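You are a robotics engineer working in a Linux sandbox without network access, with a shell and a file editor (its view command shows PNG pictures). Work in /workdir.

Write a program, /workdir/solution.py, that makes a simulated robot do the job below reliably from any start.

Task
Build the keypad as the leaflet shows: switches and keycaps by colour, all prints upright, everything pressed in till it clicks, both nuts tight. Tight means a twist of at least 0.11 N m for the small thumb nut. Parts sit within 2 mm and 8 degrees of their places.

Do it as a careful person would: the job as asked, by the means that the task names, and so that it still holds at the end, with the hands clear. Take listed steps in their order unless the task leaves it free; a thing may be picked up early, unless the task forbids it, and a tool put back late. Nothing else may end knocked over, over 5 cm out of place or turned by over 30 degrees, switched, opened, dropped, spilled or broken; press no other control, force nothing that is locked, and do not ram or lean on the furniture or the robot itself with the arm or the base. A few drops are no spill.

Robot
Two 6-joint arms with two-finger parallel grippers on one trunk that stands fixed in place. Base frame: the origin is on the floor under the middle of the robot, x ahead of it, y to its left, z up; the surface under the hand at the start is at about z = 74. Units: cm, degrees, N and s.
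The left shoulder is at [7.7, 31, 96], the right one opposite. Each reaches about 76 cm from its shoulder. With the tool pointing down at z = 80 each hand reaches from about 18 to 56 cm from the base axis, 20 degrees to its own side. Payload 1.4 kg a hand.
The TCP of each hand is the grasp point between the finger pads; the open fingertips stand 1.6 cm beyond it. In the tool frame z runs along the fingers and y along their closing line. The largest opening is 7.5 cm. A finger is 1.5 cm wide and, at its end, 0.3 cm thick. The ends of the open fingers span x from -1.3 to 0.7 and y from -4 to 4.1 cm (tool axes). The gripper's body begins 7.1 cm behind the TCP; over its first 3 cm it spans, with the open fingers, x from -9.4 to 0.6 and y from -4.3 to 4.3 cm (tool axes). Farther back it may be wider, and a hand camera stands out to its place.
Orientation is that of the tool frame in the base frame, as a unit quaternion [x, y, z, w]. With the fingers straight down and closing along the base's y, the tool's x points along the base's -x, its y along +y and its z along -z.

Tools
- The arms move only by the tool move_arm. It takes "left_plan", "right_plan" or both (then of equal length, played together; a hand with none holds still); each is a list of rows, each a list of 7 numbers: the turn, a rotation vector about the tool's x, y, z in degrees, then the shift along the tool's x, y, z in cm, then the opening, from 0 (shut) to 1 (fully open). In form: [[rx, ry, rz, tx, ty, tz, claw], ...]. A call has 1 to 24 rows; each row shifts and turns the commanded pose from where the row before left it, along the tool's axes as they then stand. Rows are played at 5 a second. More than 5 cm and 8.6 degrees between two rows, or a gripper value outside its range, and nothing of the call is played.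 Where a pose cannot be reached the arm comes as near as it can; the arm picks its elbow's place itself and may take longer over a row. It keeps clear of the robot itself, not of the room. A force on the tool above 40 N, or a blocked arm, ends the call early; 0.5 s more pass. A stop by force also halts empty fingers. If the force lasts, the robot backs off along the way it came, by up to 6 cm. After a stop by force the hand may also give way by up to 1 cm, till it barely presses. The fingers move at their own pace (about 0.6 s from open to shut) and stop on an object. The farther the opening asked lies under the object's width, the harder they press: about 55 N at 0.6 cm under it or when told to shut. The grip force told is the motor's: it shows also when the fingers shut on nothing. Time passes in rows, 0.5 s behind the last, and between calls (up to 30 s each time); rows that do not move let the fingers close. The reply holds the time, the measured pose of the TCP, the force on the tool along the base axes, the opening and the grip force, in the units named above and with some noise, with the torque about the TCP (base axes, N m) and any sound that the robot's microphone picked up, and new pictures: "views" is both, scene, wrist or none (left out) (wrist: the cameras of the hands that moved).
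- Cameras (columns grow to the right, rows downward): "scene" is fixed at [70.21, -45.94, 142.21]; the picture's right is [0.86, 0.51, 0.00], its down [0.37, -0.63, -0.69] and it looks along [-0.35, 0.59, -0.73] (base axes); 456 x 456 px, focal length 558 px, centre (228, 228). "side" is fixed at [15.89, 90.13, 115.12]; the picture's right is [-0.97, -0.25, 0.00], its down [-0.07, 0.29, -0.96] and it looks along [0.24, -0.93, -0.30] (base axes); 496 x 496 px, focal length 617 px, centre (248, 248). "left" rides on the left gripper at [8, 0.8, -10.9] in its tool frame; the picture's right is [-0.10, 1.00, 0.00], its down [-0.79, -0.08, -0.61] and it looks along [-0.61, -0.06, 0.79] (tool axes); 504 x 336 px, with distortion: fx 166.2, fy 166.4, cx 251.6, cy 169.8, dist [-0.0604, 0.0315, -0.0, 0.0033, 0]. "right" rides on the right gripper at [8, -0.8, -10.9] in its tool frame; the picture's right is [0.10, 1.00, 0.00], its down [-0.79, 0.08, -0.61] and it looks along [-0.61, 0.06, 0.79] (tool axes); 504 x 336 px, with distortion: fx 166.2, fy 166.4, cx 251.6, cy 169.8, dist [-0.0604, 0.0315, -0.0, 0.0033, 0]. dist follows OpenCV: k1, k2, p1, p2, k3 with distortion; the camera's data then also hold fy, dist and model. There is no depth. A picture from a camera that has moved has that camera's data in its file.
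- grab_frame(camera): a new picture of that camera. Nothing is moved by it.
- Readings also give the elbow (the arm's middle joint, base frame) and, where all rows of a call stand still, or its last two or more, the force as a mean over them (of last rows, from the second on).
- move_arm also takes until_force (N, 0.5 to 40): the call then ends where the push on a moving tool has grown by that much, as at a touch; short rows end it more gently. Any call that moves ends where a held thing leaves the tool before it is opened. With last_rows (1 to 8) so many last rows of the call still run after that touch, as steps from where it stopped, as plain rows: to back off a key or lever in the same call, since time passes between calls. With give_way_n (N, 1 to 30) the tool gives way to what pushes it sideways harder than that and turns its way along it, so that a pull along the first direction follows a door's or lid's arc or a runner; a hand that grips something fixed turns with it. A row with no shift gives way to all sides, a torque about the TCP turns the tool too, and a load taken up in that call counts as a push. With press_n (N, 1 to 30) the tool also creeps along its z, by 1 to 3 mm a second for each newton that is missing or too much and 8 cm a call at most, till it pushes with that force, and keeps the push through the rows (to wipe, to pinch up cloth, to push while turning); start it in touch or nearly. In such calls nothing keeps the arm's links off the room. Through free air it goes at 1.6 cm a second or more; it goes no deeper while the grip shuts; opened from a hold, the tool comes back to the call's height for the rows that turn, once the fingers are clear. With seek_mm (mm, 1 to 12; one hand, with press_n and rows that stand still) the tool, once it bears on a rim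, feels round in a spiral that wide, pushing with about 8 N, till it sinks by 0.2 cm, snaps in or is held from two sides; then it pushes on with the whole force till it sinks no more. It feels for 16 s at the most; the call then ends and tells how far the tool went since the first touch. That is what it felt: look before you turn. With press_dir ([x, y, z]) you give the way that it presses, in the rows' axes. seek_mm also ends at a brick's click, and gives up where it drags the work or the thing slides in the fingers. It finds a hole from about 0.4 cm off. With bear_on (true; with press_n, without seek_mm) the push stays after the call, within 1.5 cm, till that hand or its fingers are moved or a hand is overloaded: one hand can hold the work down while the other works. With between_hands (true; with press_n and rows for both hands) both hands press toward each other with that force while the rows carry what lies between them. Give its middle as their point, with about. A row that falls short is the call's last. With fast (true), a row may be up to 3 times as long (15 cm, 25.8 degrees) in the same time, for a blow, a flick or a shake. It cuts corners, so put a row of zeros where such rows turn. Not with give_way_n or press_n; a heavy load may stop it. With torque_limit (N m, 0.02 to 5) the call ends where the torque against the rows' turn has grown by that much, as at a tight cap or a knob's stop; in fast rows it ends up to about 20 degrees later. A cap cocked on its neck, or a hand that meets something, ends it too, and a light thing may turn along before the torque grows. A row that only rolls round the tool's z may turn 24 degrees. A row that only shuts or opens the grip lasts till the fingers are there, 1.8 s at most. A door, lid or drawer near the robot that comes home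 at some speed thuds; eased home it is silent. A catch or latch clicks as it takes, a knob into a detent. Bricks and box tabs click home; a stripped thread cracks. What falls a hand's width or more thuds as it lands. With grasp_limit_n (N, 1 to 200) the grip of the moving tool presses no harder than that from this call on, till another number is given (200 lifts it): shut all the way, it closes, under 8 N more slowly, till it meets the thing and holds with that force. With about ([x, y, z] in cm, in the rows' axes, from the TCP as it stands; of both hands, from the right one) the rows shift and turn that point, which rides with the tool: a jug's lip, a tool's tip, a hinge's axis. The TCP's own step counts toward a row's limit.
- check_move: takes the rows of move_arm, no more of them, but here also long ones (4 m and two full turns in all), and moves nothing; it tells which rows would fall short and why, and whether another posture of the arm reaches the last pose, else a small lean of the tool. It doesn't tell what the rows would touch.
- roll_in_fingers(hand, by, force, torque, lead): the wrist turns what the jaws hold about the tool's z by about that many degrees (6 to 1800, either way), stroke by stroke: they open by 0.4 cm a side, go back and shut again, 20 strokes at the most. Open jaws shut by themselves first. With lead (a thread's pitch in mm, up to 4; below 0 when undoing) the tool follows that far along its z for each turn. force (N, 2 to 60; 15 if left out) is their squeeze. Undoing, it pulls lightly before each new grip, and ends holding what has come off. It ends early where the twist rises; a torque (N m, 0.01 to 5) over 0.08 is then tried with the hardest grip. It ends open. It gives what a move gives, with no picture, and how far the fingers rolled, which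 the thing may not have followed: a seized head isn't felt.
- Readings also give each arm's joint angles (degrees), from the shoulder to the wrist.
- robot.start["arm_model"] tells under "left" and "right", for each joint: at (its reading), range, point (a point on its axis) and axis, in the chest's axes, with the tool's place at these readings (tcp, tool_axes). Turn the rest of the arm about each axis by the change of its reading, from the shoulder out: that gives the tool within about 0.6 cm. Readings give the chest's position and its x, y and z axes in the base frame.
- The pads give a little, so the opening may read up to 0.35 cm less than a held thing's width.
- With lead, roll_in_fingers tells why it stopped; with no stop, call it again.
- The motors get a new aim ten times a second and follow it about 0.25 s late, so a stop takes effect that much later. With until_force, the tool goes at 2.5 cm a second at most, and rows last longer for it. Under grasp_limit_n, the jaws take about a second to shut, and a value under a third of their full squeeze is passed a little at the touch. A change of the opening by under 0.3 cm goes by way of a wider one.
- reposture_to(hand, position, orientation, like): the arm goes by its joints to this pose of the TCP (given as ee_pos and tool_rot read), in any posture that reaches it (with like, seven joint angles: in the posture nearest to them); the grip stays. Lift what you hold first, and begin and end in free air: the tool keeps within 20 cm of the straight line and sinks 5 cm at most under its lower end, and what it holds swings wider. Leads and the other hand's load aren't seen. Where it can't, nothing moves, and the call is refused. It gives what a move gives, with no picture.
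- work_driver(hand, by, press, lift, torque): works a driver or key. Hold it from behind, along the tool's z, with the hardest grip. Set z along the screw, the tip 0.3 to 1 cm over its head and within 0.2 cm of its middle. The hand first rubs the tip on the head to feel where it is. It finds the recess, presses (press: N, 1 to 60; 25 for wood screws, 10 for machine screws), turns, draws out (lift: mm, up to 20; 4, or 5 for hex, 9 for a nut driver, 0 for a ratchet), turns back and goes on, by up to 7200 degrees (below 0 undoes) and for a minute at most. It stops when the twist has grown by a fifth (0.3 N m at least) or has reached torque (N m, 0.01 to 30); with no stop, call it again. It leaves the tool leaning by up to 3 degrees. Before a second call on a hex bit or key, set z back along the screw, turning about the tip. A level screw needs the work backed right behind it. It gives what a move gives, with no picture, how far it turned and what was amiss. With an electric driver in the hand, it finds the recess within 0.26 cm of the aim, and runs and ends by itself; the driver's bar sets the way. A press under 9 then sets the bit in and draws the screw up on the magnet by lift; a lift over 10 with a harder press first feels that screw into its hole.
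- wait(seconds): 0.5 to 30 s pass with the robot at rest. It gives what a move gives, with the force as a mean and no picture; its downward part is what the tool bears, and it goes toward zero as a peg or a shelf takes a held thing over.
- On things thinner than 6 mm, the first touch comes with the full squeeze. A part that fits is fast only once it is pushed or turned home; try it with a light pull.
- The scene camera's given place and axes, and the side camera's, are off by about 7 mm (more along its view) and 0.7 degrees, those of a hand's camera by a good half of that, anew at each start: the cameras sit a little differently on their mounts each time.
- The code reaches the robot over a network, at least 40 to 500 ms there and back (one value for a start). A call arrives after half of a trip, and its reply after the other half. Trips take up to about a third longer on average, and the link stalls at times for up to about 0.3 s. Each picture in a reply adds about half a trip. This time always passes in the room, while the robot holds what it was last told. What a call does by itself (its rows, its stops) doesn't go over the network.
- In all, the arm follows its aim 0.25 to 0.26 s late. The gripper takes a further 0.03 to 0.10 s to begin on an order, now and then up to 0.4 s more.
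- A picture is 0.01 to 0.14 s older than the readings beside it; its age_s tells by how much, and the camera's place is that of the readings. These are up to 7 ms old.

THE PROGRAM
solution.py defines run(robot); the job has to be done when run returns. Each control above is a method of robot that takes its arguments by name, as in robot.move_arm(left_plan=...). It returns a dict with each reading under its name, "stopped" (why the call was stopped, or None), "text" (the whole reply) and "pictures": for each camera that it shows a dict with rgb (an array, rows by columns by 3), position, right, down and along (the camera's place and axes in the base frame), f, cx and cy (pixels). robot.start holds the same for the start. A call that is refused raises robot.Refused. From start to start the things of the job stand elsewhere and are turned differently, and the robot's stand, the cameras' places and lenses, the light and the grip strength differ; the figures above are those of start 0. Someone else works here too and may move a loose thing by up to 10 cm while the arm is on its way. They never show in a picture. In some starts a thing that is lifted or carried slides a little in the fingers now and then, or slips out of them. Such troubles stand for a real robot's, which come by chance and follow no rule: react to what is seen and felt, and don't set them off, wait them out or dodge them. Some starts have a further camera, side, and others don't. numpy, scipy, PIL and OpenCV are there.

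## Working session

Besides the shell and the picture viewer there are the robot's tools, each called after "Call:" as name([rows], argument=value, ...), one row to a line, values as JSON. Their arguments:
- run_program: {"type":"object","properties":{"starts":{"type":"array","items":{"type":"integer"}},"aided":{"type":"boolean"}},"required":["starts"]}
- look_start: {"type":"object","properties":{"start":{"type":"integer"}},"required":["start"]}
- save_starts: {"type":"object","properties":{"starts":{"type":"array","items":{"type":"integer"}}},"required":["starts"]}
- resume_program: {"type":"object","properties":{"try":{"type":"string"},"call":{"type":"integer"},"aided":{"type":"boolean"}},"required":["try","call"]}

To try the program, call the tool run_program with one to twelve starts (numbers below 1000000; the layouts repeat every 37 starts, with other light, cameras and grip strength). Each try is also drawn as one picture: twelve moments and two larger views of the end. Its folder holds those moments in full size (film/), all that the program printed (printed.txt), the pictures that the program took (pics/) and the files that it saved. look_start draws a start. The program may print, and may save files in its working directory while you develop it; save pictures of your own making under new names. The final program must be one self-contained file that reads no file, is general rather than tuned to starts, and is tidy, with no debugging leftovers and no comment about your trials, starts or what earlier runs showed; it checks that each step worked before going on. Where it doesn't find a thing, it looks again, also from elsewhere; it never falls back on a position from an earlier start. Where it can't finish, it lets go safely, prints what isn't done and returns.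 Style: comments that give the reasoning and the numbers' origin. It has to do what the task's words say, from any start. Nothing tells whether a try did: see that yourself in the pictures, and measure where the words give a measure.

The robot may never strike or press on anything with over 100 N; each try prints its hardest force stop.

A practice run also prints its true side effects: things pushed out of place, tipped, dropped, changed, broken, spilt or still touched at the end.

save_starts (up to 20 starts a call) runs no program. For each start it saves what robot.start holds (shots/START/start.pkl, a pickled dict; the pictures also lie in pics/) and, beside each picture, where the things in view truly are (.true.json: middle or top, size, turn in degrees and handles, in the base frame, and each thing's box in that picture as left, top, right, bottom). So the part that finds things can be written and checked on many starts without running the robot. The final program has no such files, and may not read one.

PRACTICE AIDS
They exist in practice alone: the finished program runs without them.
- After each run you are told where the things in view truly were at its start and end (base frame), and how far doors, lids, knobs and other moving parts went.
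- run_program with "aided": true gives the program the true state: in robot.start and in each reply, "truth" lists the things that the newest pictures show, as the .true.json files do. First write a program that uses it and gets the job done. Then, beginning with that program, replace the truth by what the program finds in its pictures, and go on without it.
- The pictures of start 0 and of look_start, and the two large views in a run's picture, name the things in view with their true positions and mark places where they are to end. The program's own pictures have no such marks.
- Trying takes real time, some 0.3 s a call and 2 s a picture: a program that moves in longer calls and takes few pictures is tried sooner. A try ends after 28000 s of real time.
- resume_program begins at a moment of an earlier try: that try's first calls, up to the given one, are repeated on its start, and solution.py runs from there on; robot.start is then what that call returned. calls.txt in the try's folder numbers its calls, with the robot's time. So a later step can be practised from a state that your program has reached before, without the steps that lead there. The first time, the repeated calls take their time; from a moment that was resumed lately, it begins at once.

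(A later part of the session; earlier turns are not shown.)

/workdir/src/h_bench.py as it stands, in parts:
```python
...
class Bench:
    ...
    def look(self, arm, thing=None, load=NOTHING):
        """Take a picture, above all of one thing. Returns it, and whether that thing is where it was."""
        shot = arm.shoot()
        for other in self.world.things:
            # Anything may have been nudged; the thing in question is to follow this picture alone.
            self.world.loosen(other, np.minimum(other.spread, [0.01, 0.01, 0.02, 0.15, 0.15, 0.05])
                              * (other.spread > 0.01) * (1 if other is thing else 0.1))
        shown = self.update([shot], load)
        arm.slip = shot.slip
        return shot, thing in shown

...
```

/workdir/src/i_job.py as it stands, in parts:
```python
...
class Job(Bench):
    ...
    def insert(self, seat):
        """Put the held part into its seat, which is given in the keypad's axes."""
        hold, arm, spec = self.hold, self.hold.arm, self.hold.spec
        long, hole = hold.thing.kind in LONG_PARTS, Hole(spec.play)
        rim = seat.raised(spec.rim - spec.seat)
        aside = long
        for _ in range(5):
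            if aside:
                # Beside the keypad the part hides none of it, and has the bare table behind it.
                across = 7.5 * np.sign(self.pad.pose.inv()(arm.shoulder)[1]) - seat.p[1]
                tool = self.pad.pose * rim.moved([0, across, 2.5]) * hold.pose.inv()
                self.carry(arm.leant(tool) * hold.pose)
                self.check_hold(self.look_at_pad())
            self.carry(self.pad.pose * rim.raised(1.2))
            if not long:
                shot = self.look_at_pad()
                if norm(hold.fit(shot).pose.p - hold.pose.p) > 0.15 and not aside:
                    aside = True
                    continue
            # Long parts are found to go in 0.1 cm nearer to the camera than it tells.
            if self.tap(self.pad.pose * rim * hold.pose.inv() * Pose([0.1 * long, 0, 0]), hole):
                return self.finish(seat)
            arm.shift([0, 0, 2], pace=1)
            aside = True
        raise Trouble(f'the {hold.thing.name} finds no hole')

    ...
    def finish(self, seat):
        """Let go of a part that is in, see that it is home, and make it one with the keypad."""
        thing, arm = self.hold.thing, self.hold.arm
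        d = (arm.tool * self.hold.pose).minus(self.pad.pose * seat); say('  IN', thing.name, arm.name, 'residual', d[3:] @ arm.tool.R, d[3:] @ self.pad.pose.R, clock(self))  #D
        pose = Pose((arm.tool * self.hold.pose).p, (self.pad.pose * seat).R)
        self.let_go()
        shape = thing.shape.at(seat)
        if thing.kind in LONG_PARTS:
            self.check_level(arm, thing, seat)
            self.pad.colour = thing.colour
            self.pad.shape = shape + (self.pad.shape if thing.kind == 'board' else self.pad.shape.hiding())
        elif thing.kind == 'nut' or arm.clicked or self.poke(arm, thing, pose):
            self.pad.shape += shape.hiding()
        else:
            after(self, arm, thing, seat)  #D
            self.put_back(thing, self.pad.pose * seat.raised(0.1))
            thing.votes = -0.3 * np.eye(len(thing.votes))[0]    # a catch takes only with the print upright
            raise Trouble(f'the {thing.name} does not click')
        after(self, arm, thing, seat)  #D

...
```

Call:
run_program(starts=[22,24,53,71,74,81,47,14,17,19,28,31], aided=true)

```text
start 22: the program ran to its end; ended at 1938 s after 1042 calls; force stops 0; side effects: none; picture: runs/025_start22/film.png
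truly, at the start (base frame, cm): keypad base middle [36.0, 12.8, 75.7], turned -90.0 degrees; keypad circuit board middle [19.6, 23.8, 75.8], turned 103.0 degrees; switch plate middle [25.2, -1.2, 75.2], turned -105.0 degrees; small thumb nut middle [50.0, 25.1, 74.5], turned 36.0 degrees; black knob middle [50.4, 19.6, 74.7], turned 19.0 degrees; small thumb nut middle [59.2, -6.2, 74.5], turned -93.0 degrees; black knob middle [50.7, -6.1, 74.7], turned 173.0 degrees; blue display module middle [50.0, 10.9, 74.6], turned 140.0 degrees; purple controller module middle [42.6, 11.3, 74.8], turned -96.0 degrees; blue key switch middle [37.1, 29.5, 74.8], turned 152.0 degrees; blue keycap middle [47.5, 0.3, 74.5], turned 84.0 degrees; green key switch middle [29.9, 24.8, 74.8], turned -81.0 degrees; green keycap middle [39.5, 0.1, 74.5], turned -40.0 degrees; yellow key switch middle [35.7, 34.8, 74.8], turned -38.0 degrees; yellow keycap middle [32.9, 0.8, 74.5], turned -79.0 degrees; orange key switch middle [30.3, 20.3, 74.8], turned -22.0 degrees
truly, at the end (base frame, cm): keypad base middle [35.8, 12.7, 75.7], turned -90.0 degrees; keypad circuit board middle [35.8, 12.7, 76.8], turned -91.0 degrees; switch plate middle [35.8, 12.7, 76.2], turned -91.0 degrees; small thumb nut middle [34.2, 5.4, 77.3], turned 11.0 degrees; black knob middle [37.2, 6.7, 77.7], turned 62.0 degrees; small thumb nut middle [34.3, 20.2, 77.0], turned 145.0 degrees; black knob middle [37.4, 18.7, 77.7], turned 81.0 degrees; blue display module middle [37.3, 14.9, 76.6], turned -90.0 degrees; purple controller module middle [37.3, 10.4, 76.7], turned -91.0 degrees; blue key switch middle [34.4, 18.4, 77.3], turned 2.0 degrees; blue keycap middle [34.4, 17.5, 77.2], turned 33.0 degrees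; green key switch middle [30.5, 4.9, 74.8], turned 32.0 degrees; green keycap middle [29.7, 4.4, 75.0], turned 32.0 degrees; yellow key switch middle [35.7, 34.8, 74.8], turned -38.0 degrees; yellow keycap middle [32.9, 0.8, 74.5], turned -79.0 degrees; orange key switch middle [30.3, 20.3, 74.8], turned -22.0 degrees
GAVE UP nut brass
GAVE UP cap green

start 24: the program ran to its end; ended at 2442 s after 1657 calls; force stops 0; side effects: none; picture: runs/025_start24/film.png
truly, at the start (base frame, cm): keypad base middle [36.0, -2.2, 75.7], turned -90.0 degrees; keypad circuit board middle [20.6, -0.4, 76.2], turned 117.0 degrees; switch plate middle [42.9, -18.1, 75.1], turned 170.0 degrees; small thumb nut middle [42.0, 16.9, 74.5], turned -145.0 degrees; black knob middle [42.8, 4.6, 74.7], turned -126.0 degrees; small thumb nut middle [46.1, -17.3, 74.6], turned -101.0 degrees; black knob middle [48.8, 17.0, 74.7], turned -76.0 degrees; blue display module middle [43.5, -0.8, 74.6], turned 121.0 degrees; purple controller module middle [51.7, -6.0, 74.8], turned -177.0 degrees; blue key switch middle [30.5, 18.5, 74.8], turned -2.0 degrees; blue keycap middle [42.4, -10.9, 74.5], turned 118.0 degrees; green key switch middle [37.6, 16.1, 74.8], turned -45.0 degrees; green keycap middle [30.3, -16.2, 74.5], turned -59.0 degrees; yellow key switch middle [37.0, 19.9, 74.8], turned 143.0 degrees; yellow keycap middle [27.3, -0.9, 74.5], turned 70.0 degrees; orange key switch middle [47.2, 4.8, 74.8], turned 35.0 degrees
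truly, at the end (base frame, cm): keypad base middle [36.1, -2.3, 75.7], turned -92.0 degrees; keypad circuit board middle [36.1, -2.3, 76.8], turned -92.0 degrees; switch plate middle [36.1, -2.2, 76.2], turned -92.0 degrees; small thumb nut middle [34.9, 5.2, 77.0], turned 61.0 degrees; black knob middle [37.8, 3.7, 77.7], turned 109.0 degrees; small thumb nut middle [34.4, -9.6, 77.0], turned -139.0 degrees; black knob middle [37.4, -8.3, 77.7], turned 69.0 degrees; blue display module middle [37.6, 0.0, 76.6], turned -92.0 degrees; purple controller module middle [37.5, -4.6, 76.9], turned -92.0 degrees; blue key switch middle [34.8, 2.6, 76.9], turned -92.0 degrees; blue keycap middle [34.8, 2.6, 77.8], turned -93.0 degrees; green key switch middle [34.7, 0.7, 76.7], turned 178.0 degrees; green keycap middle [34.7, 0.7, 77.8], turned -94.0 degrees; yellow key switch middle [37.0, 19.9, 74.8], turned 143.0 degrees; yellow keycap middle [27.3, -0.9, 74.5], turned 70.0 degrees; orange key switch middle [47.2, 4.8, 74.8], turned 35.0 degrees
GAVE UP controller purple

start 53: the program ran to its end; ended at 1348 s after 810 calls; force stops 0; side effects: none; picture: runs/025_start53/film.png
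truly, at the start (base frame, cm): keypad base middle [37.2, 12.2, 75.7], turned -87.0 degrees; keypad circuit board middle [23.1, 25.8, 76.2], turned -91.0 degrees; switch plate middle [24.2, -2.1, 75.2], turned 88.0 degrees; small thumb nut middle [41.8, 30.5, 74.5], turned 53.0 degrees; black knob middle [50.8, 30.3, 74.7], turned 25.0 degrees; small thumb nut middle [46.1, -6.2, 74.5], turned -139.0 degrees; black knob middle [26.3, 11.3, 74.7], turned 103.0 degrees; blue display module middle [50.3, 6.1, 74.6], turned -163.0 degrees; purple controller module middle [51.4, 15.4, 74.8], turned -9.0 degrees; blue key switch middle [37.4, 33.7, 74.8], turned 3.0 degrees; blue keycap middle [43.9, 11.2, 74.5], turned 104.0 degrees; green key switch middle [29.7, 22.5, 74.8], turned 171.0 degrees; green keycap middle [43.2, 0.7, 74.5], turned -86.0 degrees; yellow key switch middle [53.5, 25.2, 74.8], turned -175.0 degrees; yellow keycap middle [36.3, 0.5, 74.5], turned -96.0 degrees; orange key switch middle [29.9, 27.4, 74.8], turned -32.0 degrees
truly, at the end (base frame, cm): keypad base middle [37.1, 12.3, 75.7], turned -87.0 degrees; keypad circuit board middle [37.1, 12.2, 76.8], turned -87.0 degrees; switch plate middle [37.1, 12.3, 76.2], turned -87.0 degrees; small thumb nut middle [35.2, 19.6, 77.0], turned -64.0 degrees; black knob middle [38.9, 6.3, 77.7], turned -60.0 degrees; small thumb nut middle [36.1, 4.8, 77.0], turned -128.0 degrees; black knob middle [38.2, 18.3, 77.7], turned 18.0 degrees; blue display module middle [38.5, 14.6, 76.6], turned -87.0 degrees; purple controller module middle [38.7, 10.1, 76.7], turned -87.0 degrees; blue key switch middle [35.3, 17.0, 76.7], turned -87.0 degrees; blue keycap middle [35.3, 17.0, 77.7], turned -86.0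 degrees; green key switch middle [35.4, 15.1, 76.7], turned 93.0 degrees; green keycap middle [35.4, 15.1, 77.7], turned -87.0 degrees; yellow key switch middle [53.5, 25.2, 74.8], turned -175.0 degrees; yellow keycap middle [36.3, 0.5, 74.5], turned -96.0 degrees; orange key switch middle [29.9, 27.4, 74.8], turned -32.0 degrees
GAVE UP controller purple

start 71: the program ran to its end; ended at 2164 s after 1469 calls; force stops 0; side effects: none; picture: runs/025_start71/film.png
truly, at the start (base frame, cm): keypad base middle [44.8, -1.2, 75.7], turned 105.0 degrees; keypad circuit board middle [57.0, 1.2, 75.0], turned -86.0 degrees; switch plate middle [32.4, -12.1, 75.4], turned -85.0 degrees; small thumb nut middle [55.9, 16.1, 74.5], turned -53.0 degrees; black knob middle [28.8, -0.7, 74.7], turned -6.0 degrees; small thumb nut middle [52.6, -24.2, 74.5], turned -141.0 degrees; black knob middle [60.8, -23.3, 74.7], turned 2.0 degrees; blue display module middle [63.5, 4.5, 74.6], turned 71.0 degrees; purple controller module middle [63.2, 19.7, 74.8], turned 20.0 degrees; blue key switch middle [38.7, 19.8, 74.8], turned -99.0 degrees; blue keycap middle [57.9, -16.8, 74.5], turned 89.0 degrees; green key switch middle [33.6, -0.9, 74.8], turned -80.0 degrees; green keycap middle [56.4, -11.9, 74.5], turned -66.0 degrees; yellow key switch middle [51.0, 12.9, 74.8], turned -80.0 degrees; yellow keycap middle [50.7, -15.8, 74.5], turned -2.0 degrees; orange key switch middle [45.6, 12.9, 74.8], turned 34.0 degrees
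truly, at the end (base frame, cm): keypad base middle [44.7, -1.2, 75.7], turned 105.0 degrees; keypad circuit board middle [44.8, -1.2, 76.8], turned 105.0 degrees; switch plate middle [44.8, -1.2, 76.2], turned 105.0 degrees; small thumb nut middle [44.3, 6.3, 77.0], turned 75.0 degrees; black knob middle [41.8, 4.2, 77.7], turned -110.0 degrees; small thumb nut middle [48.1, -8.0, 77.0], turned -66.0 degrees; black knob middle [44.9, -7.4, 77.7], turned 110.0 degrees; blue display module middle [43.9, -3.7, 76.6], turned 105.0 degrees; purple controller module middle [40.0, 11.9, 74.8], turned -120.0 degrees; blue key switch middle [47.5, -5.5, 76.7], turned -165.0 degrees; blue keycap middle [47.4, -5.5, 77.8], turned 105.0 degrees; green key switch middle [47.0, -3.6, 76.7], turned 15.0 degrees; green keycap middle [47.0, -3.6, 77.7], turned 105.0 degrees; yellow key switch middle [51.0, 12.9, 74.8], turned -80.0 degrees; yellow keycap middle [50.7, -15.8, 74.5], turned -2.0 degrees; orange key switch middle [45.6, 12.9, 74.8], turned 34.0 degrees
GAVE UP controller purple

start 74: the program ran to its end; ended at 1329 s after 809 calls; force stops 0; side effects: none; picture: runs/025_start74/film.png
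truly, at the start (base frame, cm): keypad base middle [35.6, 3.5, 75.7], turned -77.0 degrees; keypad circuit board middle [23.5, 17.3, 76.2], turned 78.0 degrees; switch plate middle [23.2, -5.3, 75.4], turned -102.0 degrees; small thumb nut middle [50.5, 12.2, 74.5], turned -76.0 degrees; black knob middle [50.2, 3.3, 74.7], turned -159.0 degrees; small thumb nut middle [47.2, -12.4, 74.5], turned -85.0 degrees; black knob middle [53.5, -3.5, 74.7], turned 149.0 degrees; blue display module middle [51.1, -17.5, 74.6], turned -109.0 degrees; purple controller module middle [44.6, -3.9, 74.8], turned 80.0 degrees; blue key switch middle [33.4, 24.7, 74.8], turned -91.0 degrees; blue keycap middle [48.8, -4.4, 74.5], turned -114.0 degrees; green key switch middle [39.0, 21.1, 74.8], turned 74.0 degrees; green keycap middle [40.4, -9.4, 74.5], turned -111.0 degrees; yellow key switch middle [53.9, 17.5, 74.8], turned -115.0 degrees; yellow keycap middle [32.1, -14.7, 74.5], turned -105.0 degrees; orange key switch middle [43.0, 11.8, 74.8], turned -71.0 degrees
truly, at the end (base frame, cm): keypad base middle [35.6, 3.5, 75.7], turned -77.0 degrees; keypad circuit board middle [35.5, 3.5, 76.8], turned -77.0 degrees; switch plate middle [35.5, 3.5, 76.2], turned -77.0 degrees; small thumb nut middle [32.5, 10.4, 77.0], turned 108.0 degrees; black knob middle [35.7, 9.7, 77.7], turned 65.0 degrees; small thumb nut middle [35.7, -4.1, 77.0], turned 127.0 degrees; black knob middle [38.3, -2.0, 77.7], turned 131.0 degrees; blue display module middle [36.5, 6.0, 76.6], turned -77.0 degrees; purple controller module middle [37.5, 1.5, 76.7], turned 103.0 degrees; blue key switch middle [33.0, 7.8, 76.7], turned -167.0 degrees; blue keycap middle [33.0, 7.8, 77.7], turned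 -77.0 degrees; green key switch middle [33.4, 5.9, 76.7], turned 12.0 degrees; green keycap middle [33.6, 4.7, 77.4], turned -75.0 degrees; yellow key switch middle [53.9, 17.5, 74.8], turned -115.0 degrees; yellow keycap middle [32.1, -14.7, 74.5], turned -105.0 degrees; orange key switch middle [43.0, 11.8, 74.8], turned -71.0 degrees

start 81: the program ran to its end; ended at 1302 s after 802 calls; force stops 0; side effects: none; picture: runs/025_start81/film.png
truly, at the start (base frame, cm): keypad base middle [52.2, 10.1, 75.7], turned 176.0 degrees; keypad circuit board middle [30.9, 19.0, 76.2], turned -66.0 degrees; switch plate middle [53.1, -8.6, 75.3], turned 141.0 degrees; small thumb nut middle [62.2, 25.6, 74.5], turned 144.0 degrees; black knob middle [52.5, 1.9, 74.7], turned 50.0 degrees; black knob middle [59.6, 17.7, 74.7], turned 128.0 degrees; blue display module middle [47.0, -14.3, 74.6], turned 179.0 degrees; purple controller module middle [33.5, 28.0, 74.8], turned -162.0 degrees; blue key switch middle [43.4, 28.3, 74.8], turned -89.0 degrees; blue keycap middle [39.2, -0.7, 74.5], turned -5.0 degrees; green key switch middle [38.5, 18.0, 74.8], turned -108.0 degrees; green keycap middle [46.6, -4.1, 74.5], turned -71.0 degrees; yellow key switch middle [63.8, 18.7, 74.8], turned -49.0 degrees; yellow keycap middle [46.7, 2.2, 74.5], turned -69.0 degrees; orange key switch middle [43.2, 22.3, 74.8], turned -68.0 degrees; orange keycap middle [62.9, -10.7, 74.5], turned -81.0 degrees
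truly, at the end (base frame, cm): keypad base middle [52.3, 10.6, 75.7], turned 171.0 degrees; keypad circuit board middle [52.2, 10.7, 76.8], turned 171.0 degrees; switch plate middle [52.2, 10.7, 76.2], turned 171.0 degrees; small thumb nut middle [59.8, 11.0, 77.4], turned 74.0 degrees; black knob middle [57.9, 8.2, 77.7], turned 41.0 degrees; small thumb nut middle [45.2, 13.2, 77.3], turned 67.0 degrees; black knob middle [46.1, 10.1, 77.7], turned 28.0 degrees; blue display module middle [54.2, 8.8, 76.6], turned 171.0 degrees; purple controller module middle [49.7, 9.5, 76.8], turned 170.0 degrees; blue key switch middle [57.2, 11.4, 76.7], turned -99.0 degrees; blue keycap middle [57.2, 11.4, 77.7], turned 171.0 degrees; green key switch middle [55.3, 11.7, 76.7], turned -99.0 degrees; green keycap middle [55.3, 11.7, 77.7], turned 171.0 degrees; yellow key switch middle [63.8, 18.7, 74.8], turned -49.0 degrees; yellow keycap middle [46.7, 2.2, 74.5], turned -69.0 degrees; orange key switch middle [43.2, 22.3, 74.8], turned -68.0 degrees
GAVE UP nut brass
GAVE UP nut brass

start 47: the program ran to its end; ended at 3782 s after 2403 calls; force stops 1, the hardest at 40 N; side effects: none; picture: runs/025_start47/film.png
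truly, at the start (base frame, cm): keypad base middle [47.1, 8.7, 75.7], turned -90.0 degrees; keypad circuit board middle [30.0, 22.9, 76.1], turned -88.0 degrees; switch plate middle [32.3, -4.0, 75.4], turned -89.0 degrees; small thumb nut middle [59.9, 26.0, 74.5], turned -100.0 degrees; black knob middle [57.1, 29.9, 74.7], turned -1.0 degrees; small thumb nut middle [55.2, -2.7, 74.5], turned -63.0 degrees; black knob middle [56.6, 8.9, 74.7], turned 93.0 degrees; blue display module middle [39.9, 25.1, 74.6], turned -91.0 degrees; purple controller module middle [62.3, 11.2, 74.8], turned -57.0 degrees; blue key switch middle [57.7, 21.0, 74.8], turned -166.0 degrees; blue keycap middle [40.0, 3.1, 74.5], turned -69.0 degrees; green key switch middle [41.1, 16.7, 74.8], turned 26.0 degrees; green keycap middle [60.8, 1.9, 74.5], turned -42.0 degrees; yellow key switch middle [44.6, 28.9, 74.8], turned -13.0 degrees; yellow keycap middle [44.2, -4.7, 74.5], turned 111.0 degrees; orange key switch middle [48.8, 20.4, 74.8], turned -85.0 degrees
truly, at the end (base frame, cm): keypad base middle [47.1, 8.7, 75.7], turned -90.0 degrees; keypad circuit board middle [47.0, 8.6, 76.8], turned -90.0 degrees; switch plate middle [47.0, 8.7, 76.2], turned -90.0 degrees; small thumb nut middle [45.6, 1.3, 77.0], turned 124.0 degrees; black knob middle [48.5, 14.6, 77.7], turned 28.0 degrees; small thumb nut middle [45.6, 16.1, 77.0], turned 171.0 degrees; black knob middle [38.3, 16.9, 75.0], turned 14.0 degrees; blue display module middle [48.5, 10.9, 76.6], turned -90.0 degrees; purple controller module middle [38.2, 9.9, 74.8], turned 58.0 degrees; blue key switch middle [41.6, 13.9, 74.8], turned -174.0 degrees; blue keycap middle [40.7, 13.7, 75.0], turned 10.0 degrees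; green key switch middle [43.2, 14.7, 74.8], turned 99.0 degrees; green keycap middle [43.2, 14.7, 75.7], turned 10.0 degrees; yellow key switch middle [44.6, 28.9, 74.8], turned -13.0 degrees; yellow keycap middle [44.2, -4.7, 74.5], turned 111.0 degrees; orange key switch middle [48.8, 20.4, 74.8], turned -85.0 degrees
GAVE UP controller purple
GAVE UP cap blue
GAVE UP cap green
GAVE UP knob black

start 14: the program ran to its end; ended at 1277 s after 823 calls; force stops 0; side effects: none; picture: runs/025_start14/film.png
truly, at the start (base frame, cm): keypad base middle [38.8, -8.9, 75.7], turned -92.0 degrees; keypad circuit board middle [37.1, -24.2, 76.1], turned 176.0 degrees; switch plate middle [22.7, 1.4, 75.4], turned -106.0 degrees; small thumb nut middle [53.3, 10.0, 74.5], turned -149.0 degrees; black knob middle [46.3, 7.9, 74.7], turned -69.0 degrees; small thumb nut middle [54.3, -31.0, 74.5], turned 1.0 degrees; black knob middle [31.1, -4.5, 74.7], turned 135.0 degrees; blue display module middle [47.2, -10.1, 74.6], turned -35.0 degrees; purple controller module middle [48.6, -15.9, 74.8], turned 17.0 degrees; blue key switch middle [41.3, 3.6, 74.8], turned -65.0 degrees; blue keycap middle [42.3, -20.7, 74.5], turned -98.0 degrees; green key switch middle [31.8, 8.2, 74.8], turned -97.0 degrees; green keycap middle [37.0, -20.7, 74.5], turned -82.0 degrees; yellow key switch middle [34.2, 13.8, 74.8], turned -44.0 degrees; yellow keycap middle [31.7, -20.7, 74.5], turned -92.0 degrees; orange key switch middle [36.8, 2.8, 74.8], turned -100.0 degrees
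truly, at the end (base frame, cm): keypad base middle [38.8, -9.0, 75.7], turned -92.0 degrees; keypad circuit board middle [38.8, -8.9, 76.8], turned -92.0 degrees; switch plate middle [38.8, -8.9, 76.2], turned -92.0 degrees; small thumb nut middle [37.6, -1.5, 77.0], turned -169.0 degrees; black knob middle [40.1, -14.9, 77.7], turned -134.0 degrees; small thumb nut middle [37.0, -16.3, 77.0], turned -46.0 degrees; black knob middle [40.6, -3.0, 77.7], turned 16.0 degrees; blue display module middle [40.4, -6.7, 76.6], turned -93.0 degrees; purple controller module middle [40.3, -11.2, 76.8], turned -92.0 degrees; blue key switch middle [37.5, -4.1, 76.9], turned -92.0 degrees; blue keycap middle [37.5, -4.1, 77.8], turned -92.0 degrees; green key switch middle [37.5, -6.0, 76.7], turned -2.0 degrees; green keycap middle [37.4, -6.0, 77.8], turned -93.0 degrees; yellow key switch middle [34.2, 13.8, 74.8], turned -44.0 degrees; yellow keycap middle [31.5, -20.7, 74.5], turned -91.0 degrees; orange key switch middle [36.8, 2.8, 74.8], turned -100.0 degrees

start 17: the program ran to its end; ended at 1185 s after 609 calls; force stops 0; side effects: none; picture: runs/025_start17/film.png
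truly, at the start (base frame, cm): keypad base middle [39.8, 8.7, 75.7], turned -102.0 degrees; keypad circuit board middle [28.6, 14.8, 76.2], turned -90.0 degrees; switch plate middle [50.8, -9.3, 74.2], turned 173.0 degrees; small thumb nut middle [57.3, 29.9, 74.5], turned -123.0 degrees; black knob middle [44.7, 25.9, 74.7], turned -46.0 degrees; small thumb nut middle [53.1, -5.8, 74.5], turned -72.0 degrees; black knob middle [47.1, 18.9, 74.7], turned -14.0 degrees; blue display module middle [54.8, 6.1, 74.6], turned 97.0 degrees; purple controller module middle [51.1, 15.0, 74.8], turned -179.0 degrees; blue key switch middle [31.6, 26.1, 74.8], turned 128.0 degrees; blue keycap middle [48.1, 4.6, 74.5], turned -72.0 degrees; green key switch middle [37.2, 23.0, 74.8], turned -129.0 degrees; green keycap middle [40.2, -5.8, 74.5], turned -4.0 degrees; yellow key switch middle [53.5, 29.4, 74.8], turned -30.0 degrees; yellow keycap middle [35.7, -6.6, 74.5], turned 140.0 degrees; orange key switch middle [43.0, 21.5, 74.8], turned -87.0 degrees
truly, at the end (base frame, cm): keypad base middle [39.7, 8.8, 75.7], turned -102.0 degrees; keypad circuit board middle [39.7, 8.8, 76.8], turned -102.0 degrees; switch plate middle [39.7, 8.8, 76.2], turned -102.0 degrees; small thumb nut middle [36.7, 1.8, 77.0], turned -174.0 degrees; black knob middle [39.9, 2.6, 77.7], turned -151.0 degrees; small thumb nut middle [39.7, 16.3, 77.0], turned -58.0 degrees; black knob middle [42.3, 14.4, 77.7], turned -118.0 degrees; blue display module middle [41.6, 10.6, 76.6], turned -102.0 degrees; purple controller module middle [40.7, 6.2, 76.7], turned -102.0 degrees; blue key switch middle [39.1, 13.7, 76.7], turned -12.0 degrees; blue keycap middle [39.1, 13.7, 77.7],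 turned -102.0 degrees; green key switch middle [38.8, 11.9, 76.7], turned 168.0 degrees; green keycap middle [38.8, 11.9, 77.7], turned -101.0 degrees; yellow key switch middle [53.5, 29.4, 74.8], turned -30.0 degrees; yellow keycap middle [35.7, -6.6, 74.5], turned 140.0 degrees; orange key switch middle [43.0, 21.5, 74.8], turned -87.0 degrees

start 19: the program ran to its end; ended at 2138 s after 1445 calls; force stops 0; side effects: keypad rest was pushed out of place; picture: runs/025_start19/film.png
truly, at the start (base frame, cm): keypad base middle [48.7, -2.7, 75.7], turned 82.0 degrees; keypad circuit board middle [26.8, 12.7, 76.0], turned -96.0 degrees; switch plate middle [35.1, -18.5, 75.4], turned -3.0 degrees; small thumb nut middle [55.5, 19.7, 74.5], turned 146.0 degrees; black knob middle [56.8, -1.8, 74.7], turned 28.0 degrees; small thumb nut middle [58.5, -22.5, 74.5], turned -116.0 degrees; black knob middle [34.8, -2.4, 74.7], turned -52.0 degrees; blue display module middle [58.2, 4.4, 74.6], turned -107.0 degrees; purple controller module middle [53.5, 14.0, 74.8], turned -101.0 degrees; blue key switch middle [44.4, 16.4, 74.8], turned -4.0 degrees; blue keycap middle [57.8, -11.6, 74.5], turned -74.0 degrees; green key switch middle [43.0, 9.8, 74.8], turned -57.0 degrees; green keycap middle [38.8, -16.3, 74.5], turned -49.0 degrees; yellow key switch middle [49.7, 17.8, 74.8], turned -2.0 degrees; yellow keycap middle [30.4, -1.4, 74.5], turned 21.0 degrees; orange key switch middle [41.3, 5.4, 74.8], turned -112.0 degrees
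truly, at the end (base frame, cm): keypad base middle [48.8, -2.7, 75.7], turned 81.0 degrees; keypad circuit board middle [48.7, -2.7, 76.8], turned 81.0 degrees; switch plate middle [48.7, -2.6, 76.2], turned 81.0 degrees; small thumb nut middle [51.4, 4.4, 77.0], turned -31.0 degrees; black knob middle [46.3, -8.4, 77.7], turned 109.0 degrees; small thumb nut middle [49.1, -10.2, 77.0], turned -74.0 degrees; black knob middle [48.1, 3.5, 77.7], turned 178.0 degrees; blue display module middle [46.9, -4.6, 76.6], turned 81.0 degrees; purple controller module middle [47.6, -0.1, 76.7], turned 81.0 degrees; blue key switch middle [49.5, -7.5, 76.7], turned 81.0 degrees; blue keycap middle [49.5, -7.5, 77.7], turned 80.0 degrees; green key switch middle [49.8, -5.7, 76.7], turned -10.0 degrees; green keycap middle [49.8, -5.7, 77.7], turned 81.0 degrees; yellow key switch middle [49.7, 17.8, 74.8], turned -2.0 degrees; yellow keycap middle [30.4, -1.4, 74.5], turned 21.0 degrees; orange key switch middle [41.3, 5.4, 74.8], turned -112.0 degrees
GAVE UP controller purple

start 28: the program ran to its end; ended at 1920 s after 1241 calls; force stops 0; side effects: none; picture: runs/025_start28/film.png
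truly, at the start (base frame, cm): keypad base middle [41.4, 4.3, 75.7], turned -87.0 degrees; keypad circuit board middle [24.7, 1.8, 76.2], turned -118.0 degrees; switch plate middle [33.4, -15.6, 75.4], turned -20.0 degrees; small thumb nut middle [55.8, 18.7, 74.5], turned 94.0 degrees; black knob middle [56.8, 25.2, 74.7], turned -171.0 degrees; small thumb nut middle [56.9, -17.0, 74.5], turned -64.0 degrees; black knob middle [53.9, 3.8, 74.7], turned -172.0 degrees; blue display module middle [58.1, -3.8, 74.6], turned 145.0 degrees; purple controller module middle [52.1, -1.4, 74.8], turned -144.0 degrees; blue key switch middle [52.6, 22.7, 74.8], turned 138.0 degrees; blue keycap middle [51.2, -7.7, 74.5], turned -50.0 degrees; green key switch middle [37.2, 19.3, 74.8], turned 95.0 degrees; green keycap middle [34.7, -10.0, 74.5], turned -79.0 degrees; yellow key switch middle [50.1, 13.9, 74.8], turned 116.0 degrees; yellow keycap middle [35.6, -6.2, 74.5], turned 81.0 degrees; orange key switch middle [44.3, 16.7, 74.8], turned -110.0 degrees
truly, at the end (base frame, cm): keypad base middle [41.3, 4.3, 75.7], turned -87.0 degrees; keypad circuit board middle [41.3, 4.3, 76.8], turned -87.0 degrees; switch plate middle [41.3, 4.3, 76.2], turned -87.0 degrees; small thumb nut middle [40.2, -3.2, 77.0], turned 80.0 degrees; black knob middle [43.1, -1.6, 77.7], turned -18.0 degrees; small thumb nut middle [39.4, 11.6, 77.0], turned -64.0 degrees; black knob middle [42.4, 10.4, 77.7], turned 99.0 degrees; blue display module middle [42.6, 6.6, 76.6], turned -87.0 degrees; purple controller module middle [42.9, 2.1, 76.8], turned -87.0 degrees; blue key switch middle [39.5, 9.0, 76.7], turned 4.0 degrees; blue keycap middle [39.5, 9.0, 77.7], turned -87.0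 degrees; green key switch middle [39.6, 7.1, 76.7], turned 3.0 degrees; green keycap middle [39.6, 7.1, 77.7], turned -88.0 degrees; yellow key switch middle [50.1, 13.9, 74.8], turned 116.0 degrees; yellow keycap middle [35.6, -6.2, 74.5], turned 81.0 degrees; orange key switch middle [44.3, 16.7, 74.8], turned -110.0 degrees

start 31: the program ran to its end; ended at 690 s after 426 calls; force stops 0; side effects: none; picture: runs/025_start31/film.png
truly, at the start (base frame, cm): keypad base middle [42.4, 10.2, 75.7], turned -90.0 degrees; keypad circuit board middle [23.8, 16.1, 76.2], turned 126.0 degrees; switch plate middle [39.5, -9.1, 75.4], turned -158.0 degrees; small thumb nut middle [61.2, 24.6, 74.5], turned 145.0 degrees; black knob middle [54.8, 10.9, 74.7], turned 156.0 degrees; small thumb nut middle [56.6, -1.8, 74.5], turned -104.0 degrees; black knob middle [51.3, 5.4, 74.7], turned -64.0 degrees; blue display module middle [53.6, -7.2, 74.6], turned -59.0 degrees; purple controller module middle [56.8, 27.9, 74.8], turned -122.0 degrees; blue key switch middle [35.8, 28.5, 74.8], turned -57.0 degrees; blue keycap middle [58.2, 4.4, 74.5], turned -46.0 degrees; green key switch middle [32.1, 16.0, 74.8], turned -97.0 degrees; green keycap middle [40.6, -2.2, 74.5], turned -82.0 degrees; yellow key switch middle [47.4, 29.7, 74.8], turned -68.0 degrees; yellow keycap middle [35.4, 0.7, 74.5], turned -132.0 degrees; orange key switch middle [35.8, 10.5, 74.8], turned -9.0 degrees
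truly, at the end (base frame, cm): keypad base middle [46.7, 22.1, 75.7], turned -32.0 degrees; keypad circuit board middle [46.7, 22.1, 76.8], turned -31.0 degrees; switch plate middle [39.5, -9.1, 75.4], turned -158.0 degrees; small thumb nut middle [61.2, 24.6, 74.5], turned 145.0 degrees; black knob middle [54.8, 10.9, 74.7], turned 156.0 degrees; small thumb nut middle [56.6, -1.8, 74.5], turned -104.0 degrees; black knob middle [51.3, 5.4, 74.7], turned -64.0 degrees; blue display module middle [53.6, -7.2, 74.6], turned -59.0 degrees; purple controller module middle [56.8, 27.9, 74.8], turned -122.0 degrees; blue key switch middle [35.8, 28.5, 74.8], turned -57.0 degrees; blue keycap middle [58.2, 4.4, 74.5], turned -46.0 degrees; green key switch middle [32.1, 16.0, 74.8], turned -97.0 degrees; green keycap middle [40.6, -2.2, 74.5], turned -82.0 degrees; yellow key switch middle [47.4, 29.7, 74.8], turned -68.0 degrees; yellow keycap middle [34.8, 0.3, 74.5], turned -115.0 degrees; orange key switch middle [35.8, 10.5, 74.8], turned -9.0 degrees
GAVE UP board green
Not finished: the green board would not go in: no hand can bring the board to its place. Still to do: green board, white plate, brass nut, brass nut, navy display, purple controller, blue switch, green switch, yellow switch, orange switch, red switch, white switch, blue cap, green cap, yellow cap, orange cap, red cap, white cap, black knob, black knob
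```

```bash
cd /workdir; sed -i "s/ev+='!T('+re.sub(r'\\\\\[n .\*','',l.split('TROUBLE')\[1\]).strip()\[:44\]+')'/ev+='!('+' '.join(re.sub(r'\\\\[n .*','',l.split('TROUBLE')[1]).split()[-3:])+')'/" tools/rep.py; python tools/rep.py 025 | sed 's/does not click/NC/g; s/where it was/moved/g; s/finds no hole/NH/g' | cut -c1-900
```

```text
14 BoR1 PlR1 NuL13 scr2016+ NuR16s!(moved)ss scr2016+ DiR1 CoR5 SbL6p* SgR1p* CbR21ppp CbR13!(NC)!(points another way) CgR0 KnL14ppp KnL2!(NC) KnR13v  [n 818 t 1269 real 2700 cpu 59]
17 BoL1 PlR0 NuR3 scr2088+ NuL1sssss scr2088- scr2088+ DiL8v CoL8p* SbL4(pop)(pop)(pop)p* SgL1p* CbR0!(moved)!(points another way) CgL2 KnL1 KnL4  [n 604 t 1175 real 2314 cpu 54]
19 BoR1!(as they should)v PlR1 NuR1 scr2088+ NuL62!(NH)v!(moved)!(nut has slipped)v scr2200+ DiR24vp CoL1 !(to their place)sssssssssssssssssssssssssssssGAVEUP:controller purple SbR10vp* SgR8p* CbR60v!(NH)v CgR11 KnR62!(NH)v KnL53  [n 1440 t 2130 real 4470 cpu 95]
22 BoL1!(as they should)!(as they should)!!!(on its way)s PlR12 NuL1v scr2088+ NuL1!!!(on its way)s GAVEUP:nut brass DiL1 CoL5pp* CoL1!(NC)!([37.1 11.4 78.5])ppp CoL4!(NC)p* SbL1(pop)p* SgL1 CbL9 CgL5ppp CgL48!(NC)!(cap has slipped)v!(points another way)ppp !(NC)!(moved)ssss!(moved)ssssss!(to its place)!(to its place)GAVEUP:cap green KnL1!(moved)v KnL32s  [n 1037 t 1928 real 3886 cpu 113]
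24 BoR32 BoR1!(on its studs) PlR1 NuL1 scr2016+ NuR6s scr2088+ DiR9p* CoR11p* CoR6!(NC)!(controller has slipped)v!(points another way)p* CoR7!(NC)!(controller has slipped)vppp CoR5!(NC)vp* !(NC)GAVEUP:controller purple SbL9p* SgL61!(NH)v CbR5 CgR222(pop)!(NH)v!(NH)v!(NH)v(pop) KnL2 KnL2  [n 1652 t 2433 real 5730 cpu 92]
28 BoL2!!!(on its way)s PlL16 NuR3!(moved) scr2088+ NuL7s scr2088+ DiL6v CoR7ppp* SbL3p* SgL2p* CbR0 CgL132!(NH)v!(NH)v KnL104!(NH)v KnL2  [n 1236 t 1912 real 4163 cpu 70]
31 BoL164!(NH)v!(NH)v !(on its studs)!(moved)vss!(to its place)!(to its place)!(to its place)!(to its place)GAVEUP:board green  [n 425 t 676 real 1127 cpu 42]
47 BoL1 PlL1 NuL9v!(nut has slipped)v scr2088+ NuL13s scr2016+ DiL7p* CoL3vppp CoL3!(NC)!(controller has slipped)v!(points another way)!(moved)p* !(NC)v!(points another way)GAVEUP:controller purple SbL5p* SgL4 CbL0ppp !(NC)!(points another way)!(NH)v!(NH)v!(NH)v!(cap has slipped)v!(moved)ssss!(to its place)GAVEUP:cap blue CgL1vppp !(NC)!(points another way)!(NH)v!(moved)ssssssssssssssssssssssssssss!(moved)ssssssssssssss!(moved)ssssssssssssssssssssssssssssGAVEUP:cap green KnL63!(NH)v!(moved)!(moved) s!!!(as they should)!(as they should)!(moved)s!(moved)sss!(as they should)!(moved)s!(moved)ss!(moved)GAVEUP:knob black  [n 2401 t 3776 real 8116 cpu 174]
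53 BoR2ssssss PlL1v NuL3 scr2088+ NuR14 scr2088+ DiL1p* CoL4!(as they should)!(points another way)(pop)p* CoL56!(NC)v!(points another way)!(NH)vp* !(NC)!(points another way)GAVEUP:controller purple SbL2p* SgL4 CbL0 CgL3 KnL1!(moved)vs KnL4  [n 805 t 1340 real 2853 cpu 81]
71 BoL2v PlR2 NuR8 scr2160+ NuL1 scr2016+ DiR11v!(moved)p DiR1!(NC)!(points another way) CoL1vp* CoR2!(NC)!(controller has slipped)vppp CoL1!(NC)vp* !(NC)v!(points another way)GAVEUP:controller purple SbL1p* SgR10p* CbR101!(NH)v(pop) CgR25v(pop) KnR99!(moved)!(NH)v KnL37ss  [n 1464 t 2156 real 4590 cpu 89]
74 BoL4 PlR5 NuL11 scr2016+ NuR2!(moved)s!(moved)ss scr2088+ DiR2p* CoL16v(pop)p* CoR1!(NC)!(controller has slipped)v!(points another way)p* CoR1!(NC)!(controller has slipped)v SbL2(pop)p* SgL3p* CbR19(pop)pp* CgR1 KnL1 KnR14  [n 804 t 1320 real 2664 cpu 65]
81 BoR1 PlL11 PlL2!(on its studs) NuL2!(moved)s GAVEUP:nut brass NuL57s!(NH)v GAVEUP:nut brass DiL3v CoL5 SbL3p* SgL7p* CbL19v CgL36v KnL7 KnL2  [n 797 t 1293 real 3053 cpu 67]
```

```bash
cd /workdir; python tools/taps.py 025 | grep -E " (blue cap|green cap|knob) " | awk '{k=$1" "$2" "$3; if ($0 ~ /FAIL/) {c[k]++; if (c[k]>2) next}; print}' | cut -c1-125 | sed 's/  */ /g' | head -120
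```

```text
 14 blue cap r lean 0 cam -89 n 13 dz0 -0.27 dz -0.27 FAIL [-0.20 -0.10 -0.10]
 14 blue cap r lean 0 cam -89 n 10 dz0 0.09 dz -0.06 in [ 0.38 -0.04] pad [ 0.05 -0.38] [0.80 1.20 0.10]
 14 blue cap r lean -0 cam -0 n 13 dz0 -0.07 dz -0.07 FAIL [-0.10 0.30 0.00]
 14 blue cap r lean -0 cam -1 n 2 dz0 0.12 dz 0.12 in [0.09 0.04] pad [ 0.09 -0.04] [-0.50 0.20 -0.20]
 14 green cap r lean -8 cam -0 n 1 dz0 -0.30 dz -0.30 in [-0.01 0.08] pad [-0.01 -0.08] [-0.30 0.20 0.00]
 17 blue cap r lean -16 cam 0 n 1 dz0 -0.37 dz -0.37 in [ 0.03 -0.09] pad [0.03 0.09] [-0.20 0.20 -0.10]
 17 green cap l lean -8 cam -180 n 3 dz0 -0.24 dz -0.15 in [-0.11 -0.05] pad [ 0.11 -0.05] [0.30 0.20 0.10]
 19 blue cap r lean -8 cam 180 n 13 dz0 -0.29 dz -0.29 FAIL [-0.20 0.30 -0.10]
 19 blue cap r lean -8 cam 179 n 13 dz0 0.05 dz -0.14 FAIL [-0.10 -0.10 -0.10]
 19 blue cap r lean -8 cam -180 n 1 dz0 -0.46 dz -0.46 in [-0.02 0.04] pad [0.02 0.04] [0.00 0.00 0.10]
 19 green cap r lean -8 cam -180 n 12 dz0 -0.32 dz -0.29 in [ 0.05 -0.01] pad [-0.05 -0.02] [ 0.10 -0.00 -0.30]
 22 blue cap l lean -8 cam 0 n 10 dz0 -0.25 dz -0.09 in [-0.00 0.09] pad [-0.00 -0.09] [-0.80 0.20 0.20]
 22 green cap l lean -0 cam -180 n 6 dz0 -0.32 dz -0.35 in [-0.12 -0.08] pad [ 0.12 -0.08] [ 0.10 0.30 -0.10]
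 22 green cap l lean 0 cam 0 n 13 dz0 -0.40 dz -0.84 FAIL [-0.30 0.20 0.00]
 22 green cap l lean 0 cam 1 n 13 dz0 -0.40 dz -0.65 FAIL [-1.80 -0.60 0.10]
 22 green cap l lean 0 cam 1 n 1 dz0 0.35 dz 0.35 in [ 0.09 -0.83] pad [0.07 0.83] [ 0.60 0.40 -0.10]
 24 blue cap r lean -0 cam 1 n 6 dz0 -0.39 dz -0.40 in [-0.15 0.08] pad [-0.15 -0.08] [ 0.30 -0.00 0.10]
 24 green cap r lean -0 cam 0 n 13 dz0 0.56 dz -0.06 FAIL [ 0.20 0.50 -0.10]
 24 green cap r lean -0 cam 0 n 13 dz0 -0.54 dz -0.75 FAIL [ 0.70 -0.20 -0.20]
 24 green cap r lean -0 cam -0 n 7 dz0 -0.15 dz -0.19 in [-0.16 0.20] pad [-0.16 -0.20] [ 0.00 0.20 -0.10]
 28 blue cap r lean -16 cam -90 n 1 dz0 -0.27 dz -0.27 in [0.02 0.04] pad [-0.04 -0.02] [-0.20 0.20 -0.20]
 28 green cap l lean -8 cam 180 n 13 dz0 -0.26 dz -0.30 FAIL [-0.30 0.00 0.20]
 28 green cap l lean -8 cam 180 n 13 dz0 0.04 dz -0.14 FAIL [0.30 0.40 0.10]
 28 green cap l lean 0 cam 180 n 1 dz0 -0.20 dz -0.20 in [ 0.08 -0.02] pad [-0.08 -0.02] [0.40 0.20 0.10]
 47 blue cap l lean 0 cam 180 n 1 dz0 -0.39 dz -0.39 in [-0.02 -0.01] pad [ 0.02 -0.01] [-0.00 0.00 -0.10]
 47 blue cap l lean 0 cam -179 n 13 dz0 0.14 dz -0.13 FAIL [-0.40 -0.20 0.10]
 47 blue cap l lean 0 cam -179 n 13 dz0 -0.11 dz -0.13 FAIL [-0.80 -0.40 0.20]
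 47 green cap l lean 0 cam -180 n 2 dz0 -0.34 dz -0.34 in [-0.11 -0.03] pad [ 0.11 -0.03] [-0.30 -0.10 -0.10]
 47 green cap l lean 0 cam -180 n 13 dz0 -0.34 dz -0.04 FAIL [ 0.00 0.10 -0.10]
 47 green cap l lean 0 cam 179 n 13 dz0 0.27 dz 0.27 FAIL [0.40 0.30 0.10]
 53 blue cap l lean 0 cam 0 n 1 dz0 -0.25 dz -0.25 in [0.11 0.09] pad [ 0.11 -0.09] [-0.70 0.20 0.00]
 53 green cap l lean -0 cam -180 n 4 dz0 -0.37 dz -0.39 in [-0.11 -0.01] pad [ 0.11 -0.01] [-0.00 0.30 0.00]
 71 blue cap r lean -16 cam 90 n 13 dz0 -0.31 dz -0.32 FAIL [-0.00 -0.20 -0.20]
 71 blue cap r lean -16 cam 90 n 13 dz0 0.05 dz -0.13 FAIL [-0.10 0.60 -0.00]
 71 blue cap r lean 0 cam -179 n 6 dz0 0.24 dz 0.25 in [-0.06 0.16] pad [0.06 0.16] [-0.60 0.00 -0.00]
 71 green cap r lean -0 cam -180 n 13 dz0 -0.30 dz -0.30 FAIL [-0.20 0.30 -0.10]
 71 green cap r lean -0 cam -180 n 13 dz0 -0.13 dz -0.14 FAIL [ 0.10 0.20 -0.10]
 71 green cap r lean 0 cam 180 n 2 dz0 0.09 dz 0.09 in [0.11 0.06] pad [-0.11 0.06] [-1.00 0.00 -0.00]
 74 blue cap r lean -8 cam -90 n 13 dz0 -0.25 dz -0.28 FAIL [-0.20 -0.10 -0.10]
 74 blue cap r lean -8 cam -89 n 8 dz0 0.10 dz -0.07 in [ 0.06 -0.11] pad [ 0.11 -0.06] [-0.20 0.70 0.10]
 74 green cap r lean -0 cam -0 n 2 dz0 0.75 dz 0.75 in [0.39 0.03] pad [ 0.39 -0.04] [-0.60 0.70 0.20]
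 81 blue cap l lean -16 cam -0 n 13 dz0 -0.28 dz -0.08 FAIL [-0.00 0.10 -0.00]
 81 blue cap l lean -16 cam -0 n 8 dz0 -0.09 dz -0.08 in [0.09 0.05] pad [ 0.09 -0.05] [ 0.20 -0.00 0.10]
 81 green cap l lean -16 cam 0 n 13 dz0 -0.32 dz -0.34 FAIL [ 0.10 -0.40 0.10]
 81 green cap l lean -16 cam -0 n 13 dz0 0.83 dz 0.13 FAIL [-0.00 1.00 -0.00]
 81 green cap l lean -16 cam -0 n 13 dz0 -0.56 dz -0.67 in [-0.33 0.21] pad [-0.34 -0.21] [ 0.10 -0.40 0.10]
 14 knob l lean 0 cam 150 n 13 dz0 0.00 dz 0.00 FAIL [-0.70 -0.10 -0.00]
 14 knob l lean 1 cam 150 n 3 dz0 -0.11 dz -0.18 in [-0.11 -0.09] pad [ 0.06 -0.13] [-0.40 -0.20 0.10]
 14 knob l lean 0 cam 150 n 3 dz0 0.24 dz 0.18 in [ 0.20 -0.12] pad [-0.23 0.00] [-0.10 -0.10 0.20]
 14 knob r lean 1 cam -150 n 13 dz0 0.15 dz 0.14 FAIL [-0.50 -0.10 0.10]
 14 knob r lean 1 cam -150 n 2 dz0 -0.10 dz -0.10 in [-0.17 -0.02] pad [0.16 0.07] [-0.80 0.20 -0.20]
 17 knob l lean 0 cam 180 n 2 dz0 -0.10 dz -0.10 in [ 0.06 -0.01] pad [-0.06 -0.01] [-0.40 0.00 -0.30]
 17 knob l lean 0 cam 180 n 5 dz0 0.14 dz 0.05 in [0.18 0.04] pad [-0.18 0.04] [-0.20 -0.30 0.00]
 19 knob r lean -23 cam -180 n 13 dz0 0.12 dz 0.15 FAIL [-0.90 0.50 -0.10]
 19 knob r lean -23 cam -180 n 13 dz0 -0.06 dz -0.06 FAIL [-1.00 0.60 -0.00]
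 19 knob r lean 0 cam -180 n 3 dz0 0.01 dz -0.05 in [0.13 0.03] pad [-0.13 0.03] [-0.70 0.70 -0.20]
 19 knob l lean 0 cam -30 n 13 dz0 0.15 dz 0.19 FAIL [ 0.30 -0.00 0.10]
 19 knob l lean 1 cam -30 n 13 dz0 -0.10 dz -0.10 FAIL [ 0.50 -0.10 -0.10]
 19 knob l lean 1 cam -30 n 6 dz0 -0.10 dz -0.08 in [-0.40 0.02] pad [-0.35 0.19] [0.70 0.10 0.10]
 22 knob l lean 0 cam 180 n 2 dz0 -0.10 dz -0.10 in [ 0.05 -0.01] pad [-0.05 -0.01] [-0.50 -0.10 0.10]
 22 knob l lean -8 cam 180 n 13 dz0 0.08 dz 0.08 FAIL [-0.30 -0.30 -0.00]
 22 knob l lean -7 cam 180 n 13 dz0 -0.08 dz -0.07 FAIL [ 0.10 -0.20 0.00]
 22 knob l lean -7 cam 180 n 9 dz0 -0.08 dz -0.08 in [-0.35 -0.07] pad [ 0.35 -0.07] [-0.50 -0.30 -0.00]
 24 knob l lean 1 cam 180 n 3 dz0 0.15 dz 0.10 in [0.06 0.03] pad [-0.06 0.03] [-0.00 0.10 0.10]
 24 knob l lean 0 cam 120 n 3 dz0 0.26 dz 0.19 in [0.06 0.02] pad [-0.02 0.06] [-0.20 -0.20 -0.00]
 28 knob l lean -16 cam 180 n 13 dz0 0.14 dz 0.16 FAIL [-0.70 -0.30 0.00]
 28 knob l lean -15 cam 180 n 13 dz0 -0.05 dz -0.04 FAIL [ 0.10 0.10 -0.20]
 28 knob l lean 1 cam 180 n 9 dz0 -0.10 dz -0.15 in [-0.26 -0.14] pad [ 0.26 -0.14] [-0.70 -0.40 -0.20]
 28 knob l lean 0 cam 150 n 3 dz0 0.20 dz 0.14 in [ 0.11 -0.08] pad [-0.14 -0.02] [-0.10 0.10 -0.10]
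 47 knob l lean -23 cam -180 n 13 dz0 0.09 dz 0.13 FAIL [-1.30 -0.40 0.10]
 47 knob l lean -23 cam -180 n 13 dz0 -0.06 dz -0.05 FAIL [-0.90 -0.20 -0.20]
 47 knob l lean 0 cam 180 n 4 dz0 0.11 dz 0.00 in [0.15 0.04] pad [-0.15 0.04] [-0.90 -1.00 -0.00]
 53 knob l lean 0 cam 180 n 2 dz0 0.10 dz 0.10 in [ 0.12 -0.02] pad [-0.12 -0.02] [-0.50 -0.30 -0.20]
 53 knob l lean 0 cam 180 n 5 dz0 0.09 dz 0.10 in [ 0.13 -0.07] pad [-0.13 -0.07] [-0.50 -0.30 -0.20]
 71 knob r lean -24 cam 180 n 13 dz0 0.15 dz 0.16 FAIL [-0.80 0.10 0.20]
 71 knob r lean -24 cam 180 n 13 dz0 -0.10 dz -0.07 FAIL [-0.60 0.10 0.00]
 71 knob r lean 1 cam -180 n 4 dz0 -0.38 dz -0.37 in [-0.57 0.03] pad [0.57 0.03] [-0.60 0.40 0.10]
 71 knob l lean 1 cam -30 n 13 dz0 -0.09 dz -0.09 FAIL [ 0.60 0.30 -0.10]
 71 knob l lean 1 cam -30 n 13 dz0 0.18 dz 0.18 FAIL [ 1.30 0.60 -0.10]
 71 knob l lean 1 cam -30 n 2 dz0 -0.24 dz -0.24 in [-0.39 -0.02] pad [-0.33 0.21] [ 0.30 -0.10 0.00]
 74 knob l lean 1 cam -180 n 2 dz0 0.24 dz 0.24 in [ 0.24 -0.02] pad [-0.24 -0.02] [ 0.00 0.10 -0.40]
 74 knob r lean -24 cam -120 n 13 dz0 0.08 dz 0.09 FAIL [-0.40 -0.20 0.20]
 74 knob r lean -24 cam -120 n 3 dz0 -0.04 dz -0.04 in [-0.25 0.05] pad [0.08 0.24] [-0.80 -0.30 -0.20]
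 81 knob l lean -24 cam -0 n 8 dz0 -0.02 dz 0.04 in [ 0.01 -0.07] pad [0.01 0.07] [ 0.00 -0.20 0.00]
 81 knob l lean -16 cam -90 n 3 dz0 -0.06 dz -0.07 in [ 0.09 -0.03] pad [ 0.03 -0.09] [ 0.30 -0.20 -0.00]
```

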